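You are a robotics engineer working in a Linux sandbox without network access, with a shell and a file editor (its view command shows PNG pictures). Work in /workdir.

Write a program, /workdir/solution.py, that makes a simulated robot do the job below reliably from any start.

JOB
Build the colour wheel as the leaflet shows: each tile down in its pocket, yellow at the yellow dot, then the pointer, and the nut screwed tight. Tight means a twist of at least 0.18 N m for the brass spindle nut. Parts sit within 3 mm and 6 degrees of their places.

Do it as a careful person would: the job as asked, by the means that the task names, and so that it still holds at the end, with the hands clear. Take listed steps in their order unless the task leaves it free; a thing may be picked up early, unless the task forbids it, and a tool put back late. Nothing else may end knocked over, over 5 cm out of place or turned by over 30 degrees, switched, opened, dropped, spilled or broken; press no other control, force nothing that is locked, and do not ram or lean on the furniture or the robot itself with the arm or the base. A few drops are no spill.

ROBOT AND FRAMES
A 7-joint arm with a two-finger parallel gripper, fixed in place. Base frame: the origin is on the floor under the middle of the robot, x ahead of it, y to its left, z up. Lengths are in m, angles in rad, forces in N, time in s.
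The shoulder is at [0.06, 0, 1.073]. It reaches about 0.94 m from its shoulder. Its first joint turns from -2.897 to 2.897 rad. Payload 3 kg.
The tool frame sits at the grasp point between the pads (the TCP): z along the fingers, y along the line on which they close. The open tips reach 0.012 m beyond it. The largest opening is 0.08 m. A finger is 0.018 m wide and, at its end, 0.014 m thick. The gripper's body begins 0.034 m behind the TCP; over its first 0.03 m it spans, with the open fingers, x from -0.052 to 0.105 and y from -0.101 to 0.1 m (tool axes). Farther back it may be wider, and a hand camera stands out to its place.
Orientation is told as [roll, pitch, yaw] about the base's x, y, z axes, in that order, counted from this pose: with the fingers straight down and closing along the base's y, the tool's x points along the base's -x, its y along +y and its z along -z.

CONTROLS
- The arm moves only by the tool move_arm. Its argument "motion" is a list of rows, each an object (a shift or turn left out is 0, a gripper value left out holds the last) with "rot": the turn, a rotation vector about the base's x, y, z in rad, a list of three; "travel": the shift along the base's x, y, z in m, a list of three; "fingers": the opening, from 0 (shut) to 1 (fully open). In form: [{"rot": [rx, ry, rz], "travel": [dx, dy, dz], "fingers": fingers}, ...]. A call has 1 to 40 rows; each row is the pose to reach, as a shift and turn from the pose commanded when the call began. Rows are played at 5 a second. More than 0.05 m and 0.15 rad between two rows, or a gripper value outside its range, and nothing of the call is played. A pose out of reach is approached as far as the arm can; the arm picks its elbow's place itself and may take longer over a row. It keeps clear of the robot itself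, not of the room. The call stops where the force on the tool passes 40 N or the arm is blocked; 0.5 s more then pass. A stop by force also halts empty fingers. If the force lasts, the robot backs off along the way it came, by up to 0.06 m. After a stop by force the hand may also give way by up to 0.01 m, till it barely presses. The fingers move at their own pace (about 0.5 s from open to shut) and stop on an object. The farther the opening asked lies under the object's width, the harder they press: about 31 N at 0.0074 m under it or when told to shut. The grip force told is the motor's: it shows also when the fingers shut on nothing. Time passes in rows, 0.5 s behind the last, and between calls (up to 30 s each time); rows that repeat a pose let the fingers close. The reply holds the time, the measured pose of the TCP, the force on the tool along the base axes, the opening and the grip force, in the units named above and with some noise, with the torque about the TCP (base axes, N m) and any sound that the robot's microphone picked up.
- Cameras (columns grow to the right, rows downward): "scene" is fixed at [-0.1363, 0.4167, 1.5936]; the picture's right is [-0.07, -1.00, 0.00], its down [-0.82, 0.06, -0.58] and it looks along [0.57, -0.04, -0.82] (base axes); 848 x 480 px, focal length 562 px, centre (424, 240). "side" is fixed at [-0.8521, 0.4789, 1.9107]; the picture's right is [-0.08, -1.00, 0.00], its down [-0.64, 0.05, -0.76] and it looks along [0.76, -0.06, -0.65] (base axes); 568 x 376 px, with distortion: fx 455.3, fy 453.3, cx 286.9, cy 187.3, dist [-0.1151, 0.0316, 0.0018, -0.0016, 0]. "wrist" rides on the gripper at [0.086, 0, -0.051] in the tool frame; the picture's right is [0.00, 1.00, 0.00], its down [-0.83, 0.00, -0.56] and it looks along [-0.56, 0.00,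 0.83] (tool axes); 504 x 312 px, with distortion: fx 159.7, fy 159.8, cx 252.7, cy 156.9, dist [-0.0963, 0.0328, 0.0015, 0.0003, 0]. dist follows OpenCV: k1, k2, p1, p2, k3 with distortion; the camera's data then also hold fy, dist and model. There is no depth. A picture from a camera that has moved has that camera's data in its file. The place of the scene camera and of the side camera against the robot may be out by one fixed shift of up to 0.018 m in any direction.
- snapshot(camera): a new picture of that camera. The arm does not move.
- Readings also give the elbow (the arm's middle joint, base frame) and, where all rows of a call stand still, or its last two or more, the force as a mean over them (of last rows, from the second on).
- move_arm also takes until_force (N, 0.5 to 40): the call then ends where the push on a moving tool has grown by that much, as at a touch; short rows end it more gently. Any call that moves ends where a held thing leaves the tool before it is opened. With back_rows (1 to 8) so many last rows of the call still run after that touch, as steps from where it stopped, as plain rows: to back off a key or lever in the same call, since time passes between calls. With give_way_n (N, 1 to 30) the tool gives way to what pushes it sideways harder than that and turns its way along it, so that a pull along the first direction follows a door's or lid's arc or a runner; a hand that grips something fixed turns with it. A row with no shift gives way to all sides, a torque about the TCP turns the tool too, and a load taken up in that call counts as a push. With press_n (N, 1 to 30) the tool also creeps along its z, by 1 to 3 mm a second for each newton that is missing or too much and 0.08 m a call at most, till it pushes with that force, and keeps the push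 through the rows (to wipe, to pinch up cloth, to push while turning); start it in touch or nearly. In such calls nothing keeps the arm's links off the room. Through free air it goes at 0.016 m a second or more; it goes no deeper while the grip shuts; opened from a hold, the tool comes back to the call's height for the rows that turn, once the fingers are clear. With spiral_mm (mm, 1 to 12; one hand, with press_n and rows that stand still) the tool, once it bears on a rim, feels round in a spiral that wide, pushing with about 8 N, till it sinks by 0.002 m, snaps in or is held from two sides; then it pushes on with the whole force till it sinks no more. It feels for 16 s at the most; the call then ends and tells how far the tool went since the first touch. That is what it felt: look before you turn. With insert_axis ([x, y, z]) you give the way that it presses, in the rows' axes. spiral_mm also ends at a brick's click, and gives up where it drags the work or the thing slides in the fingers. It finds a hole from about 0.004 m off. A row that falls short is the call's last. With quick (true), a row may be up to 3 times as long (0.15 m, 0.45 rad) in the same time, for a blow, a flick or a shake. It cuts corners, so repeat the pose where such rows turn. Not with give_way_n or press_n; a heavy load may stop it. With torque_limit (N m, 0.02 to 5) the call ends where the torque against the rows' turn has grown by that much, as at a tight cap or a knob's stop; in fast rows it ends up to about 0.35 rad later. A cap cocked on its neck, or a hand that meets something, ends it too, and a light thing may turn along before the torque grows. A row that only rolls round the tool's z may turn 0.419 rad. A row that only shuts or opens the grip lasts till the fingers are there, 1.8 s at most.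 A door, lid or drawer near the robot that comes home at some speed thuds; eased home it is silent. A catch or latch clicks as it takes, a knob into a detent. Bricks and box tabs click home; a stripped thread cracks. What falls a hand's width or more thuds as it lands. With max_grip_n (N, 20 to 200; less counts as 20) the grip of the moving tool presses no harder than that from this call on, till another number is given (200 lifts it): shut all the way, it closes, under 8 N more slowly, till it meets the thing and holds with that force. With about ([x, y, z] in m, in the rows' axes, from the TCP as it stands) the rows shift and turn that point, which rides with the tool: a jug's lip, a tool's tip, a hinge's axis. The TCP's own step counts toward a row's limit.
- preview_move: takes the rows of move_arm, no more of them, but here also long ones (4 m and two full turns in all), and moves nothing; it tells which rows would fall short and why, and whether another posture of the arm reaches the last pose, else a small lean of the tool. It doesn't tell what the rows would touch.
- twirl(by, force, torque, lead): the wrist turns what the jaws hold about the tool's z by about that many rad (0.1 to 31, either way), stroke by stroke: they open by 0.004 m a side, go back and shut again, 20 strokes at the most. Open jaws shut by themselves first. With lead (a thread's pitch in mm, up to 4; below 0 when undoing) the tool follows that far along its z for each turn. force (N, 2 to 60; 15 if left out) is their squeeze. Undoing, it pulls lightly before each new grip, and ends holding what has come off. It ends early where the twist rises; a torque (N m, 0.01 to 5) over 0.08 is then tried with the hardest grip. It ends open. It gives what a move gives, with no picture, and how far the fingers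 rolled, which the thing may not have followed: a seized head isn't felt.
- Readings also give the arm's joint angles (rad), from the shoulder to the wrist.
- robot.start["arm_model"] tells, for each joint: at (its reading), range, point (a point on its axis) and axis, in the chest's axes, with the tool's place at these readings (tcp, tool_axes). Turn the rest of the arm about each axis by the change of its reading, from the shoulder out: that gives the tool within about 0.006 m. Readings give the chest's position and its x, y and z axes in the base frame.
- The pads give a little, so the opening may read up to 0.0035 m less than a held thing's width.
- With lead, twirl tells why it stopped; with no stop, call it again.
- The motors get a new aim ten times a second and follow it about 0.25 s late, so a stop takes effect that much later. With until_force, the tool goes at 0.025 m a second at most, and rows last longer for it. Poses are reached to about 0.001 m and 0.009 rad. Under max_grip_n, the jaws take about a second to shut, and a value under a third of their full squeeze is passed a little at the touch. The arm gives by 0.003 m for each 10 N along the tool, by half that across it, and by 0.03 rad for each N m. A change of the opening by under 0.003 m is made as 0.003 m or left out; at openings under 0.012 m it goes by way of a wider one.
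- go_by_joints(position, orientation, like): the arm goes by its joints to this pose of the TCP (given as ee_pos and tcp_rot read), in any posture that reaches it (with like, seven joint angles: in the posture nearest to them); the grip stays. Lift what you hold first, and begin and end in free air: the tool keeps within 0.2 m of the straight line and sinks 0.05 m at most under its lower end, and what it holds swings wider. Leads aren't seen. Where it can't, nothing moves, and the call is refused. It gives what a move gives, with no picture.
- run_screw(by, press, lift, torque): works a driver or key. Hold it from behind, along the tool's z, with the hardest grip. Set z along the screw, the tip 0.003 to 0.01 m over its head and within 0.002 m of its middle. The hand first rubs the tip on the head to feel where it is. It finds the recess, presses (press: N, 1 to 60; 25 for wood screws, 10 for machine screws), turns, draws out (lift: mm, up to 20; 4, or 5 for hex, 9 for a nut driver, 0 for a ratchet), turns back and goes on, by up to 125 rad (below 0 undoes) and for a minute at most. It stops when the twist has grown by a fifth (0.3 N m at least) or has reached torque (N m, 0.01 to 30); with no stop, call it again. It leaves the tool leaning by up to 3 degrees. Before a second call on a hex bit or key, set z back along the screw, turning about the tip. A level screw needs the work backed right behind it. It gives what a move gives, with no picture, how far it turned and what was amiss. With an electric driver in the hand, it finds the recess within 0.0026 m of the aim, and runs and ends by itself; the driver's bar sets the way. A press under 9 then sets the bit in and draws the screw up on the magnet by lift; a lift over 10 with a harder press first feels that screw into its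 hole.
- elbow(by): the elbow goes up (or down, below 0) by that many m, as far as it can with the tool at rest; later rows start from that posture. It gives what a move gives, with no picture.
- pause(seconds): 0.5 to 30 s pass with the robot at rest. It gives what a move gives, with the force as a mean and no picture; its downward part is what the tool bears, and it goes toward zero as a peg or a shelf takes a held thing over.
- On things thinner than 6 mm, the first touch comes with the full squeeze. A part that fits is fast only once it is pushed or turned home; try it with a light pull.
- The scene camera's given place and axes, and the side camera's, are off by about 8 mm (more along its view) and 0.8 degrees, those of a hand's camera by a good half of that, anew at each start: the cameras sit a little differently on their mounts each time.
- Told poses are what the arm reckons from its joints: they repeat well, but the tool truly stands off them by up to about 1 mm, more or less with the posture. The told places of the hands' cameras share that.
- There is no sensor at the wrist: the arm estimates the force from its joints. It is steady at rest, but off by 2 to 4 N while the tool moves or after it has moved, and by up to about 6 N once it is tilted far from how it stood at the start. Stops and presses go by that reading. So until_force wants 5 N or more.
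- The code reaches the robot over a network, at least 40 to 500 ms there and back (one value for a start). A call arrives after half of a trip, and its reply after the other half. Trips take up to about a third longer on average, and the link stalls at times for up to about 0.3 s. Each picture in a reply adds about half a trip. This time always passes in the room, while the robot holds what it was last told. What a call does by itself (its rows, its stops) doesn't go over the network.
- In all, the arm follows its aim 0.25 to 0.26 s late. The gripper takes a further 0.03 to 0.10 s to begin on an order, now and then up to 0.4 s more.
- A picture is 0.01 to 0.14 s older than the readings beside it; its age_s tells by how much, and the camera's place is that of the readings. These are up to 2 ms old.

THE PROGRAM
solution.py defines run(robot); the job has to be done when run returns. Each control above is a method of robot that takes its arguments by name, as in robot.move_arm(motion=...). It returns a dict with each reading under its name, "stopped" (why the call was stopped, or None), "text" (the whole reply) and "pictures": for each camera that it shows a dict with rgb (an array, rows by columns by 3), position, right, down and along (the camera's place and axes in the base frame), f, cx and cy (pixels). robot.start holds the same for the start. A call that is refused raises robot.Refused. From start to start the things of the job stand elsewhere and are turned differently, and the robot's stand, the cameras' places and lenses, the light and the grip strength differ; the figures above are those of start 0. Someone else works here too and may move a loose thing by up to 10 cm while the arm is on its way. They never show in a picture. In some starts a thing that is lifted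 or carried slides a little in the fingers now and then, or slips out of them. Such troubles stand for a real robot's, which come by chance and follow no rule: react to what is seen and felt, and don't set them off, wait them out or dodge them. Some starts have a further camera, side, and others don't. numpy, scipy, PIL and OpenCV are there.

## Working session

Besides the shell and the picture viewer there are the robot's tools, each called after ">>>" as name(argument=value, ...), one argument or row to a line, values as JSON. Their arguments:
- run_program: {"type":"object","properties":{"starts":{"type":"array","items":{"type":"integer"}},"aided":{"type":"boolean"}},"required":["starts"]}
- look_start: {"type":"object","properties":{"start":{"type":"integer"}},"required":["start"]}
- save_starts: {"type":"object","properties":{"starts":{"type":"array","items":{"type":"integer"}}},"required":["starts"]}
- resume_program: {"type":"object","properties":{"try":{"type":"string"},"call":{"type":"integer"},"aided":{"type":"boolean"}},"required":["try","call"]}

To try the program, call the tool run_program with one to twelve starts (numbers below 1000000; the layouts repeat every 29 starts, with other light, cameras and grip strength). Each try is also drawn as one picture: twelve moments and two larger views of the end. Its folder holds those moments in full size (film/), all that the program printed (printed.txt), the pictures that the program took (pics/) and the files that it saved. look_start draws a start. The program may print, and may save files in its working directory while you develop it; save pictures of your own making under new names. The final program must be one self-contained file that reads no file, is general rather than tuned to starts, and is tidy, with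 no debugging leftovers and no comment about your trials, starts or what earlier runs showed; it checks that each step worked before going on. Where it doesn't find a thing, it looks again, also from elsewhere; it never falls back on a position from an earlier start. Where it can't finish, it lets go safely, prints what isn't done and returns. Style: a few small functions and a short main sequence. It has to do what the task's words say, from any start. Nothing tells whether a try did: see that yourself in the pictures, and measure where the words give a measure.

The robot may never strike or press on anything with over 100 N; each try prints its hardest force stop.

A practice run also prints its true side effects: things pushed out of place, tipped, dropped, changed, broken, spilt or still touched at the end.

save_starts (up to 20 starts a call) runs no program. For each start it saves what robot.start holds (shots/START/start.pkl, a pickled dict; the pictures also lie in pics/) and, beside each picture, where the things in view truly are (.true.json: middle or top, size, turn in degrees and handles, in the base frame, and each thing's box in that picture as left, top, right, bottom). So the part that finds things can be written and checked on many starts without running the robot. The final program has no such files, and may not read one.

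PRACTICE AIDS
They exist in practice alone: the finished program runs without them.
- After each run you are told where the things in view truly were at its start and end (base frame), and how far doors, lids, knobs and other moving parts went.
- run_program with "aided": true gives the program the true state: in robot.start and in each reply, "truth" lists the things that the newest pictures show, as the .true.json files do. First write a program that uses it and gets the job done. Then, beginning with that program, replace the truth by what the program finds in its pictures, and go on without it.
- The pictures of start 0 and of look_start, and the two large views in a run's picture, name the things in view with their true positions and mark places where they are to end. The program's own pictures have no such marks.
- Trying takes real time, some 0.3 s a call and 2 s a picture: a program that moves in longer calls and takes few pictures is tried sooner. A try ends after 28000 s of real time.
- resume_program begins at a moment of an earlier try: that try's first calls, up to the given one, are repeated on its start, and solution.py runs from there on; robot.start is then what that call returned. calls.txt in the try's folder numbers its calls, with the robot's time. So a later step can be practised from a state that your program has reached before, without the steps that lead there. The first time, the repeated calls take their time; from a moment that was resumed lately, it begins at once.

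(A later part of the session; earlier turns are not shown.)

```bash
cd /workdir && sh mk.sh && wc -l final.py solution.py && cat mk.sh sm.sh lg.sh dl.sh
```

```text
  1656 final.py
  1754 solution.py
  3410 total
# usage: mk.sh [extra files appended to the dev build]
cd /workdir; cat src/[a-f]_*.py > final.py; cat final.py src/z_debug.py "$@" > solution.py; cat final.py > lib.py
printf '\ndef note(t): pass\ndef show(p): return f"{(p[:3, 3] * 1000).round(1).tolist()} {np.degrees(Rotation.from_matrix(p[:3, :3]).as_euler(%s)).round(1).tolist()}"\n' "'xyz'" >> lib.py
python3 -m pyflakes solution.py 2>/dev/null; python3 -c "import solution"
# usage: sm.sh run : one line per pick
grep -E "^(EXPLORED|TROUBLE|END|SPIRAL|HOME|GRIP|PICKED|ASKEW|NUT|SPOT|DRAG)" runs/$1/log.txt | sed -E 's/ tile//; s/stopped in row [0-9]+: //; s/; the commanded pose.*//; s/, / /g; s/^(GRIP|HOME\?|ASKEW) [a-z]+ (kite|triangle|ring)/\1/; s/it sank and bears again or is held from two sides/ok/; s/np.float64//g' | cut -c1-110 | awk '/^PICKED|^EXPL/{printf "\n"} {printf "%s | ", $0}' | cut -c1-${2:-420}
# usage: lg.sh run from to : compact log
sed -n "/^#$2 /,/^#$3 /p" runs/$1/log.txt | sed -e 's/ q=\[[^]]*\]//' -e 's/np.float64//g' -e 's/move_arm/mv/' | cut -c1-${4:-190}
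# drops digest
grep -E "^(DROP|TROUBLE|END|ASKEW|FETCH|GIVEUP|HOME\? .* N|SPOT)" runs/$1/log.txt | grep -v "left the tool" | sed -E 's/ tile//; s/stopped in row [0-9]+: //; s/; the commanded pose.*//; s/, / /g; s/np.float64//g; s/^(ASKEW|FETCH|HOME\?) [a-z]+ (kite|triangle|ring)/\1/; s/TROUBLE the [a-z]+ (kite|triangle|ring)/T/' | cut -c1-100 | awk '/^DROP/{printf "\n"} {printf "%s | ", $0}' | cut -c1-${2:-420}
```

```bash
cd /workdir && cat src/a_*.py src/b_*.py
```

```text
"""Builds the colour wheel: kites, triangles, ring tiles, then the pointer and the nut.

Things are found by matching their outlines in the pictures and are then measured by fitting
their edges. Poses are 4x4 matrices. A stance is the tool's [x, y, z, roll, pitch, yaw], with
the yaw unwrapped so that it also tells how far the wrist is wound.
"""
import itertools
from dataclasses import dataclass, field

import cv2
import numpy as np
from scipy.ndimage import binary_erosion, gaussian_filter, label
from scipy.optimize import linear_sum_assignment
from scipy.spatial import Delaunay, cKDTree
from scipy.spatial.transform import Rotation

MM = 0.001
DEG = np.pi / 180
UP = np.array([0.0, 0.0, 1.0])
BENCH_HEIGHT = 0.74  # a first guess only: the hand camera measures it


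class Trouble(Exception):
    """A step did not work out."""


# ---------------------------------------------------------------- geometry

def frame(x=0.0, y=0.0, z=0.0, roll=0.0, pitch=0.0, yaw=0.0):
    pose = np.eye(4)
    pose[:3, :3] = Rotation.from_euler("xyz", [roll, pitch, yaw]).as_matrix()
    pose[:3, 3] = x, y, z
    return pose


def apply(pose, points):
    return points @ pose[:3, :3].T + pose[:3, 3]


def inverse(pose):
    return np.linalg.inv(pose)


def heading(pose):
    return np.arctan2(pose[1, 0], pose[0, 0])


def tilt(pose):
    return np.arccos(np.clip(pose[2, 2], -1, 1))


def wrap(angle, period=2 * np.pi):
    return (angle + period / 2) % period - period / 2


def distance(a, b):
    """The horizontal distance between two poses."""
    return np.linalg.norm(a[:2, 3] - b[:2, 3])


def unit(vectors):
    return vectors / (np.linalg.norm(vectors, axis=-1, keepdims=True) + 1e-12)


def turned(outline, angle):
    return outline @ frame(yaw=angle)[:2, :2].T


def polygon(radius, sides=24, phase=0.0):
    angles = phase + np.arange(sides) * 2 * np.pi / sides
    return radius * np.c_[np.cos(angles), np.sin(angles)]


def mirrored(*corners_mm):
    """The anticlockwise outline whose left half has these corners."""
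    half = np.array(corners_mm, float) * MM
    return np.r_[half * [1, -1], half[::-1][half[::-1, 1] > 0]]


def side_lines(outline):
    """Outward normals and offsets of the sides of an anticlockwise outline."""
    along = np.roll(outline, -1, 0) - outline
    normals = unit(np.c_[along[:, 1], -along[:, 0]])
    return normals, (normals * outline).sum(1)


def inset(outline, margin):
    normals, offsets = side_lines(outline)
    return np.array([np.linalg.solve(normals[[i - 1, i]], offsets[[i - 1, i]] - margin)
                     for i in range(len(outline))])


def rim(outline, z, rise=0.0, wall=False, spacing=2 * MM):
    """Edge samples round an outline: rows of point, face normal, face height and wall flag.

    The face runs `rise` up from the edge. A wall is a pocket's side: it looks inward and is dark.
    """
    rows = []
    for start, end, normal in zip(outline, np.roll(outline, -1, 0), side_lines(outline)[0]):
        count = max(1, int(np.linalg.norm(end - start) / spacing) - 1)
        for share in np.arange(1, count + 1) / (count + 1):
            rows.append([*(start + share * (end - start)), z, *(-normal if wall else normal), 0, rise, wall])
    return np.array(rows)


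class Prism:
    """An upright convex solid."""

    def __init__(self, outline, low, high):
        self.outline, self.low, self.high = outline, low, high
        normals, offsets = side_lines(outline)
        self.normals = np.r_[np.c_[normals, np.zeros(len(outline))], [UP, -UP]]
        self.offsets = np.r_[offsets, high, -low]
        self.corners = np.array([[x, y, z] for x, y in outline for z in (low, high)])

    def edges(self):
        height = self.high - self.low
        return np.r_[rim(self.outline, self.high, -height), rim(self.outline, self.low, height)]

    def hides(self, points, eye, margin=-0.05 * MM):
        """Which lines of sight from the points to the eye pass through the solid."""
        room = self.offsets + margin - points @ self.normals.T
        rate = (eye - points) @ self.normals.T + 1e-12
        enter = np.where(rate < 0, room / rate, 0).max(1)
        leave = np.where(rate > 0, room / rate, 1).min(1)
        return np.maximum(enter, 0) < leave


# ---------------------------------------------------------------- the kit

TILE_TOP, KNOB_TOP, TILE_PLAY = 12 * MM, 27.8 * MM, 0.7 * MM
TRAY_RADIUS, TRAY_TOP, POCKET_FLOOR = 120.7 * MM, 29.2 * MM, 22.2 * MM
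SPINDLE_SHOULDER, SPINDLE_TOP = 53.6 * MM, 81 * MM
HUB_TOP, NUT_TOP, THREAD_LENGTH, THREAD_PITCH_MM = 16.6 * MM, 15.6 * MM, 7.3 * MM, 1.25

# Each pocket as it lies along the tray's x axis, and how far out its tile's knob stands.
POCKETS = {"kite": (mirrored((9.4, 13.4), (18.3, 28.8), (62.6, 3.2)), 30.3 * MM),
           "triangle": (mirrored((36.9, 45.6), (43.0, 45.6), (69.4, 0)), 48.5 * MM),
           "ring": (mirrored((72.4, 17.9), (109.0, 27.7), (112.1, 9.7)), 93.3 * MM)}

# Colour: its hue, and its place on the wheel in degrees anticlockwise from the yellow dot.
COLOURS = {"yellow": (56, 0), "lime": (81, 30), "green": (131, 60), "teal": (181, 90),
           "blue": (216, 120), "indigo": (243, 150), "violet": (277, 180), "magenta": (326, 210),
           "red": (359, 240), "vermilion": (8, 270), "orange": (22, 300), "amber": (38, 330)}
BRASS_HUE, WOOD_HUE = 40, 35
PRIMARIES, SECONDARIES = ("yellow", "red", "blue"), ("orange", "violet", "green")
TERTIARIES = ("amber", "vermilion", "magenta", "indigo", "teal", "lime")


@dataclass(eq=False)
class Shape:
    """A kind of thing, with its origin on the bench under its knob or hole."""
    kind: str
    solids: list
    edges: np.ndarray
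    key: np.ndarray  # the edge samples at one height by which it is recognised from above
    symmetry: int = 1
    flats: int = 0  # the faces of what the fingers hold; 0 if that is round
    grip_width: float = 0.0
    grip_height: float = KNOB_TOP

    def corners(self):
        return np.vstack([solid.corners for solid in self.solids])


def tile_shape(kind, square_knob=False):
    pocket, knob_radius = POCKETS[kind]
    body = Prism(inset(pocket, TILE_PLAY) - [knob_radius, 0], 1.7 * MM, TILE_TOP)
    knob = Prism(polygon(8.4 * MM, 4, 45 * DEG) if square_knob else polygon(6.7 * MM, 16), TILE_TOP, KNOB_TOP)
    return Shape(kind, [body, knob], np.r_[body.edges(), knob.edges()], rim(body.outline, TILE_TOP),
                 flats=4 if square_knob else 0, grip_width=(11.4 if square_knob else 12.7) * MM,
                 grip_height=(29 if kind == "kite" else 27) * MM)  # over a kite the hand has to clear the spindle


def pointer_shape():
    hub = Prism(polygon(10.9 * MM), 0, HUB_TOP)
    arm = mirrored((9.5, 5.9), (40, 5.9), (54.6, 0))
    arms = [Prism(turned(arm, k * 120 * DEG), 0.8 * MM, 3 * MM) for k in range(3)]
    key = np.vstack([rim(a.outline, a.high) for a in arms])
    key = key[np.hypot(key[:, 0], key[:, 1]) > 14 * MM]
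    edges = np.vstack([hub.edges(), key, rim(polygon(4.3 * MM, 12), HUB_TOP)])
    return Shape("pointer", [hub, *arms], edges, key, 3, 0, 20.5 * MM, 18 * MM)


def nut_shape():
    body = Prism(polygon(15.05 * MM, 12, 15 * DEG), 4.7 * MM, NUT_TOP)
    hole = rim(polygon(4.1 * MM, 12), NUT_TOP)
    return Shape("nut", [body], np.r_[body.edges(), hole], np.r_[rim(body.outline, NUT_TOP), hole],
                 12, 12, 28.4 * MM, 17 * MM)


def tray_shape(open_pockets):
    """The tray with the walls of the given pockets, each a kind and an angle."""
    depth, outer = TRAY_TOP - POCKET_FLOOR, rim(polygon(TRAY_RADIUS, 120), TRAY_TOP, spacing=4 * MM)
    edges = [outer]
    for kind, angle in open_pockets:
        outline = turned(POCKETS[kind][0], angle)
        edges += [rim(outline, TRAY_TOP, -depth, True, 4 * MM), rim(outline, POCKET_FLOOR, depth, True, 4 * MM)]
    if not open_pockets:  # only its tiles show how a full tray is turned
        ring = inset(POCKETS["ring"][0], TILE_PLAY)
        edges += [rim(turned(ring, k * 30 * DEG), POCKET_FLOOR + TILE_TOP, spacing=6 * MM) for k in range(12)]
    edges = np.vstack(edges)
    spindle = [Prism(polygon(6.5 * MM, 12), TRAY_TOP, SPINDLE_SHOULDER),
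               Prism(polygon(4 * MM, 12), SPINDLE_SHOULDER, SPINDLE_TOP)]
    return Shape("tray", spindle, edges, edges[edges[:, 2] == TRAY_TOP], 3)


@dataclass(eq=False)
class Part:
    name: str
    shape: Shape
    seat: np.ndarray  # where it belongs, in the tray's frame
    step: int  # the step of the leaflet that adds it
    hue: float = None  # as the kit has it at first, then as it looks in this light
    pose: np.ndarray = None  # where it was last seen or felt
    lost: bool = True  # whether it has to be looked for
    seated: bool = False
    attempts: int = 0
    sought: list = field(default_factory=list)  # the poses round which it was looked for
    tried: list = field(default_factory=list)  # the yaws of the grasps that were tried on it


def parts_list():
    """All parts, in the leaflet's order."""
    groups = [("kite", PRIMARIES), ("triangle", SECONDARIES),
              ("ring", PRIMARIES + SECONDARIES), ("ring", TERTIARIES)]
    parts = []
    for step, (kind, colours) in enumerate(groups):
        shape = tile_shape(kind, colours == TERTIARIES)
        for colour in colours:
            hue, angle = COLOURS[colour]
            seat = frame(yaw=angle * DEG) @ frame(POCKETS[kind][1], 0, POCKET_FLOOR)
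            parts.append(Part(f"{colour} {kind} tile", shape, seat, step, hue))
    return parts + [Part("pointer", pointer_shape(), frame(z=SPINDLE_SHOULDER), 4),
                    Part("nut", nut_shape(), frame(z=SPINDLE_SHOULDER + HUB_TOP), 5, BRASS_HUE)]


# ---------------------------------------------------------------- pictures

GAMMA = 2.2  # edges are located in linear light, where blur does not shift them
LOW_THING = 45 * MM  # the hand's body passes over things that are lower than this


class View:
    """One picture with its camera. `mount` corrects the told pose of that camera."""

    def __init__(self, picture, mount=np.eye(4), tool=None, opening=0.0):
        self.rgb, self.tool = picture["rgb"], tool
        self.focus = np.array([picture["f"], picture.get("fy", picture["f"])])
        self.centre = np.array([picture["cx"], picture["cy"]])
        self.lens = np.asarray(picture.get("dist", np.zeros(5)), float)
        self.told = np.eye(4)
        axes = np.c_[picture["right"], picture["down"], picture["along"]]
        self.told[:3, :3], self.told[:3, 3] = Rotation.from_matrix(axes).as_matrix(), picture["position"]
        self.remount(mount)
        self.smooth = cv2.GaussianBlur(cv2.cvtColor(self.rgb.astype(np.float32), cv2.COLOR_RGB2YCrCb), (0, 0), 0.5)
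        self.light = cv2.GaussianBlur((self.rgb.astype(np.float32) / 255) ** GAMMA, (0, 0), 0.5)
        self.opening = opening

    def remount(self, mount):
        self.mount, self.pose = mount, self.told @ mount
        self.eye = self.pose[:3, 3]
        self.unblocked = None

    def project(self, points):
        local = (points - self.eye) @ self.pose[:3, :3]
        depth = np.maximum(local[..., 2], 1e-4)
        x, y = np.clip(local[..., 0] / depth, -2.5, 2.5), np.clip(local[..., 1] / depth, -2.5, 2.5)
        k1, k2, p1, p2, k3 = self.lens
        r2 = x * x + y * y
        gain = 1 + r2 * (k1 + r2 * (k2 + r2 * k3))
        return self.centre + self.focus * np.stack([x * gain + 2 * p1 * x * y + p2 * (r2 + 2 * x * x),
                                                    y * gain + 2 * p2 * x * y + p1 * (r2 + 2 * y * y)], -1)

    def shows(self, pixels):
        """Which pixels lie in the picture and beside the fingers."""
        if self.unblocked is None:
            self.unblocked = np.pad(np.ones(np.subtract(self.rgb.shape[:2], 8), np.uint8), 4)
            for piece in [] if self.tool is None else finger_pieces(self.opening):
                hull = cv2.convexHull(self.project(apply(self.tool, piece)).round().astype(np.int32))
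                cv2.fillConvexPoly(self.unblocked, hull, 0)
            self.unblocked = cv2.erode(self.unblocked, np.ones((5, 5), np.uint8))
        index = np.clip(pixels.round().astype(int), 0, np.array(self.rgb.shape[1::-1]) - 1)
        return self.unblocked[index[..., 1], index[..., 0]] > 0


def finger_pieces(opening):
    """The corners of convex pieces that cover the hand, in the tool frame."""
    cuts = [(12, 9, 0, 14), (-8, 9, 0, 16), (-26, 11, 5, 27), (-40, 11, 0, 28)]  # z, half x, inner and outer y
    yield np.array(list(itertools.product((-24, 24), (-102, 102), (-33, -50)))) * MM
    for side, pair in itertools.product((-1, 1), zip(cuts, cuts[1:])):
        yield np.array([[x * MM, side * (opening / 2 + y * MM), z * MM]
                        for z, half, inner, outer in pair for x in (-half, half) for y in (inner, outer)])


def sample(image, pixels, method=cv2.INTER_LINEAR):
    pixels = pixels.astype(np.float32)
    return cv2.remap(image, pixels[..., 0], pixels[..., 1], method, borderMode=cv2.BORDER_REPLICATE)


def in_sight(view, shape, pose, points, blockers=()):
    """Which of a thing's points are hidden neither by itself, the fingers nor the blockers."""
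    world = apply(pose, points)
    clear = view.shows(view.project(world))
    for solid in shape.solids:
        clear &= ~solid.hides(points, apply(inverse(pose), view.eye))
    for other, other_pose in blockers:
        local = inverse(other_pose)
        for solid in other.solids:
            clear &= ~solid.hides(apply(local, world), apply(local, view.eye), 0.8 * MM)
    return clear


def find_edges(view, shape, pose, reach, blockers):
    """For the visible edge samples: their points, image normals, the picture's edges and their weights."""
    edges = shape.edges[in_sight(view, shape, pose, shape.edges[:, :3], blockers)]
    points, faces, rise, wall = edges[:, :3], edges[:, 3:6], edges[:, 6], edges[:, 7] > 0
    pixels = view.project(apply(pose, points))
    along = unit(view.project(apply(pose, points + 0.1 * MM * np.cross(UP, faces))) - pixels)
    normals = np.c_[-along[:, 1], along[:, 0]]
    width = ((view.project(apply(pose, points + rise[:, None] * UP)) - pixels) * normals).sum(1)
    facing = ((apply(inverse(pose), view.eye) - points) * faces).sum(1) > 0
    thin = facing & (abs(width) < np.where(wall, 2.5, 3))
    keep = np.where(wall, facing & ~thin, ~(thin & (rise < 0)))
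    if not keep.any():
        return points[keep], normals[keep], pixels[keep], width[keep]
    # The two edges of a thin dark side blur into one, which lies nearer to the one with more contrast.
    beyond = np.c_[width + 2 * np.sign(width), -2 * np.sign(width)]
    top, ground = sample(view.light, pixels[:, None] + beyond[..., None] * normals[:, None]).transpose(1, 0, 2)
    share = np.clip((top * (top - ground)).sum(1) / (((top - ground) ** 2).sum(1) + 1e-4), 0, 1)
    points = points + np.outer(thin * share * rise, UP)
    points, along, normals, width, wall = (a[keep] for a in (points, along, normals, width, wall))
    pixels = view.project(apply(pose, points))
    steps = np.arange(-reach - 1, reach + 1.01, 0.25)
    across = pixels[:, None] + steps[:, None] * normals[:, None]
    profile = sum(sample(view.light, across + k * along[:, None], cv2.INTER_CUBIC) for k in (-0.8, 0, 0.8)) / 3
    gain = 255 / GAMMA * (abs(profile.mean(1, keepdims=True)) + 0.005) ** (1 / GAMMA - 1)
    slope, steps = gain * (profile[:, 4:] - profile[:, :-4]), steps[3:-3]
    strength = np.where(wall[:, None], -slope.mean(2) * np.sign(width)[:, None], np.sqrt((slope ** 2).mean(2)))
    before, middle, after = strength[:, :-2], strength[:, 1:-1], strength[:, 2:]
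    score = ((middle >= before) & (middle > after)) * middle * np.exp(-0.5 * (steps / reach) ** 2)
    best = np.arange(len(points)), score.argmax(1)
    bend = np.minimum(before[best] - 2 * middle[best] + after[best], -1e-6)
    offset = steps[best[1]] + np.clip(0.125 * (before[best] - after[best]) / bend, -0.25, 0.25)
    return points, normals, pixels + offset[:, None] * normals, np.clip((score[best] - 2.5) / 6, 0, 1)


def fit(shape, pose, views, slack, reaches=(3, 2, 1.5, 1.2), blockers=(), pivot=None, mount_slack=None):
    """Moves a shape till its edges lie on the pictures' edges. Returns the pose and the share that agrees.

    `slack` is how far the pose may plausibly be off, as x, y, z, roll, pitch, yaw in its own frame
    or in that of `pivot`. With `mount_slack`, the camera's mount is fitted too and the views are corrected.
    """
    pivot = pose if pivot is None else pivot
    local, mount = inverse(pivot) @ pose, views[0].mount
    slack = np.r_[slack, np.zeros(6) if mount_slack is None else mount_slack]
    free, change = np.flatnonzero(slack), np.zeros(12)

    def misses(trial):
        moved = pivot @ frame(*trial[:6]) @ local
        if mount_slack is not None:
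            remounted = mount @ frame(*trial[6:])
            for view in views:
                view.remount(remounted)
        return np.concatenate([((view.project(apply(moved, points)) - edge) * normals).sum(1)
                               for view, (points, normals, edge, _) in zip(views, seen)])

    for reach in reaches:
        seen = [find_edges(view, shape, pivot @ frame(*change[:6]) @ local, reach, blockers) for view in views]
        found = np.concatenate([s[3] for s in seen])
        if np.count_nonzero(found) < 12:
            return pose, 0.0
        slopes = np.array([misses(change + 1e-5 * np.eye(12)[i]) for i in free]).T
        miss, step = misses(change), np.zeros(len(free))
        slopes = (slopes - miss[:, None]) / 1e-5
        for scale in reach * np.array([1, 0.6, 0.4, 0.3, 0.25, 0.25]):
            weights = found / (1 + ((miss + slopes @ step) / scale) ** 2) / (2 * scale) ** 2
            step = -np.linalg.solve((slopes.T * weights) @ slopes + np.diag(slack[free] ** -2.0),
                                    (slopes.T * weights) @ miss + change[free] / slack[free] ** 2)
        change[free] += step
        miss = misses(change)
    return pivot @ frame(*change[:6]) @ local, np.average((found > 0) & (abs(miss) < 0.6), weights=1 + found)


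def refit(shape, pose, views, slack, **options):
    """Fits a shape that should be at a pose, and prefers the nearest edges unless farther ones agree better."""
    near, far = (fit(shape, pose, views, slack, reaches, **options) for reaches in ((2, 1.5, 1.2), (5, 3, 2, 1.5, 1.2)))
    return far if far[1] > near[1] + 0.05 else near


def square_grid(plane, half, cell, z=0.0):
    """Points on a square round a frame's z axis; rows run along its y and columns along its x."""
    x, y = np.meshgrid(*[np.arange(-half, half + cell / 2, cell)] * 2)
    return apply(plane, np.dstack([x, y, np.full_like(x, z)]))


def edge_directions(views, grid):
    """The pictures' edges as they would lie on the grid, each as a vector at twice its angle."""
    total, weight = 0, 1e-6
    for view in views:
        pixels = view.project(grid)
        image = cv2.GaussianBlur(sample(view.smooth, pixels), (0, 0), 0.7)
        slope = cv2.Sobel(image, -1, 1, 0) + 1j * cv2.Sobel(image, -1, 0, 1)
        doubled = (slope ** 2).sum(2)
        sight = view.eye - grid
        worth = view.shows(pixels) * (sight[..., 2] / (sight ** 2).sum(2)) ** 3
        total, weight = total + worth * doubled / (abs(doubled) + 30 ** 2), weight + worth
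    return total / weight


def match(shape, views, plane, half, cell=2 * MM, count=1, step=7.5 * DEG):
    """The `count` poses at which a shape standing on a plane best matches the edges, with their scores."""
    size = int(np.hypot(*shape.key[:, :2].T).max() / cell) + 2
    field = edge_directions(views, square_grid(plane, half + size * cell, cell, shape.key[0, 2]))
    parts = [np.ascontiguousarray(p, np.float32) for p in (field.real, field.imag)]
    best = best_yaw = 0
    for yaw in np.arange(0, 2 * np.pi / shape.symmetry - 1e-6, step):
        cells = (turned(shape.key[:, :2], yaw) / cell).round().astype(int) + size
        kernel = np.zeros((2 * size + 1, 2 * size + 1), complex)
        np.add.at(kernel, (cells[:, 1], cells[:, 0]), ((shape.key[:, 3] + 1j * shape.key[:, 4]) * np.exp(1j * yaw)) ** 2)
        score = (cv2.filter2D(parts[0], -1, kernel.real) + cv2.filter2D(parts[1], -1, kernel.imag)) / len(cells)
        best_yaw, best = np.where(score > best, yaw, best_yaw), np.maximum(score, best)
    best, best_yaw, found = best[size:-size, size:-size].copy(), best_yaw[size:-size, size:-size], []
    for _ in range(count):
        row, column = map(int, np.unravel_index(best.argmax(), best.shape))
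        found.append((plane @ frame(column * cell - half, row * cell - half, yaw=best_yaw[row, column]), best[row, column]))
        cv2.circle(best, (column, row), int(22 * MM / cell), 0, -1)
    return found


def colour_at(views, shape, pose, points):
    """Hue, saturation and value of some points of a thing, from the pixels and views with the least glare."""
    patches = [sample(view.rgb, view.project(apply(pose, points))[None])[0][in_sight(view, shape, pose, points)]
               for view in views]
    unclipped = [patch[patch.max(1) < 250] for patch in patches]
    colours = ([np.median(patch, 0) for patch in unclipped if len(patch) >= 4]
               or [np.median(patch, 0) for patch in patches if len(patch) >= 4] or [np.zeros(3)])
    colours.sort(key=lambda rgb: rgb.min() / (rgb.max() + 1))
    rgb = np.median(colours[:(len(colours) + 1) // 2], 0)
    return cv2.cvtColor(np.float32([[rgb / 255]]), cv2.COLOR_RGB2HSV)[0, 0].astype(float)


def body_colour(views, shape, pose):
    body = shape.solids[0]
    faces = [rim(inset(body.outline, 3 * MM), z) for z in (body.low, body.high)]
    if shape.kind in POCKETS:  # a knob's sides are shaded where a tile's top is overexposed
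        faces += [rim(shape.solids[1].outline, z * MM) for z in (14, 18, 22)]
    return colour_at(views, shape, pose, np.vstack(faces)[:, :3])


def silhouette(view, shape, pose):
    """A mask of the pixels that a thing covers."""
    mask = np.zeros(view.rgb.shape[:2], np.uint8)
    for solid in shape.solids:
        hull = cv2.convexHull((16 * view.project(apply(pose, solid.corners))).astype(np.int32))
        cv2.fillConvexPoly(mask, hull, 1, shift=4)
    return mask


def stereo(first, second, bench, cell=2.5 * MM):
    """Points that stand above the bench, from two pictures taken at one height."""
    base = second.eye - first.eye
    grid = square_grid(frame(*first.eye[:2], bench, yaw=np.arctan2(base[1], base[0])), 0.7, cell)
    pixels = [view.project(grid) for view in (first, second)]
    shown = [view.shows(p).astype(np.uint8) for view, p in zip((first, second), pixels)]
    left, right = [np.pad(sample(view.rgb, p) * s[..., None], ((0, 0), (128, 32), (0, 0)))
                   for view, p, s in zip((first, second), pixels, shown)]
    matcher = cv2.StereoSGBM_create(-32, 160, 5, P1=300, P2=2400, disp12MaxDiff=1, uniquenessRatio=15,
                                    speckleWindowSize=30, speckleRange=2, mode=cv2.STEREO_SGBM_MODE_HH)
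    shift = matcher.compute(left, right)[:, 128:-32] / 16
    inner = [cv2.erode(s, np.ones((7, 7), np.uint8), borderValue=0) > 0 for s in shown]
    rows, columns = np.nonzero(inner[0] & (shift > 1))
    shift = shift[rows, columns]
    share = (shift * cell / (np.linalg.norm(base) + shift * cell))[:, None]
    points = grid[rows, columns] * (1 - share) + first.eye * share
    return points[inner[1][rows, np.maximum(columns - shift.round().astype(int), 0)] & (points[:, 2] > bench + 20 * MM)]


def standing_things(rows_of_views, bench):
    """The points above the bench on which several pairs of pictures agree."""
    clouds = [stereo(*pair, bench) for views in rows_of_views for pair in zip(views, views[1:])]
    points = np.vstack(clouds)
    votes = sum(np.isfinite(cKDTree(cloud).query(points, distance_upper_bound=5 * MM)[0]) for cloud in clouds)
    return points[votes >= np.where(points[:, 2] > bench + LOW_THING, 2, 3)]


def shell(points, bench, cell=6 * MM):
    """Points on the top and the sides of the solid that the given points and all below them form."""
    if not len(points):
        return points
    origin = np.r_[np.floor(points[:, :2].min(0) / cell) * cell, bench]
    index = ((points - origin) / cell).round().astype(int)
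    counts = np.zeros(index.max(0) + 1)
    np.add.at(counts, tuple(index.T), 1)
    clusters = label(counts >= 2, np.ones((3, 3, 3)))[0]
    counts *= (clusters > 0) & (np.bincount(clusters.ravel())[clusters] >= 80)  # small clusters are mismatches
    solid = np.cumsum(counts[..., ::-1], 2)[..., ::-1] >= 4
    return origin + cell * np.argwhere(solid & ~binary_erosion(solid) & (np.arange(solid.shape[2]) * cell > 20 * MM))
```

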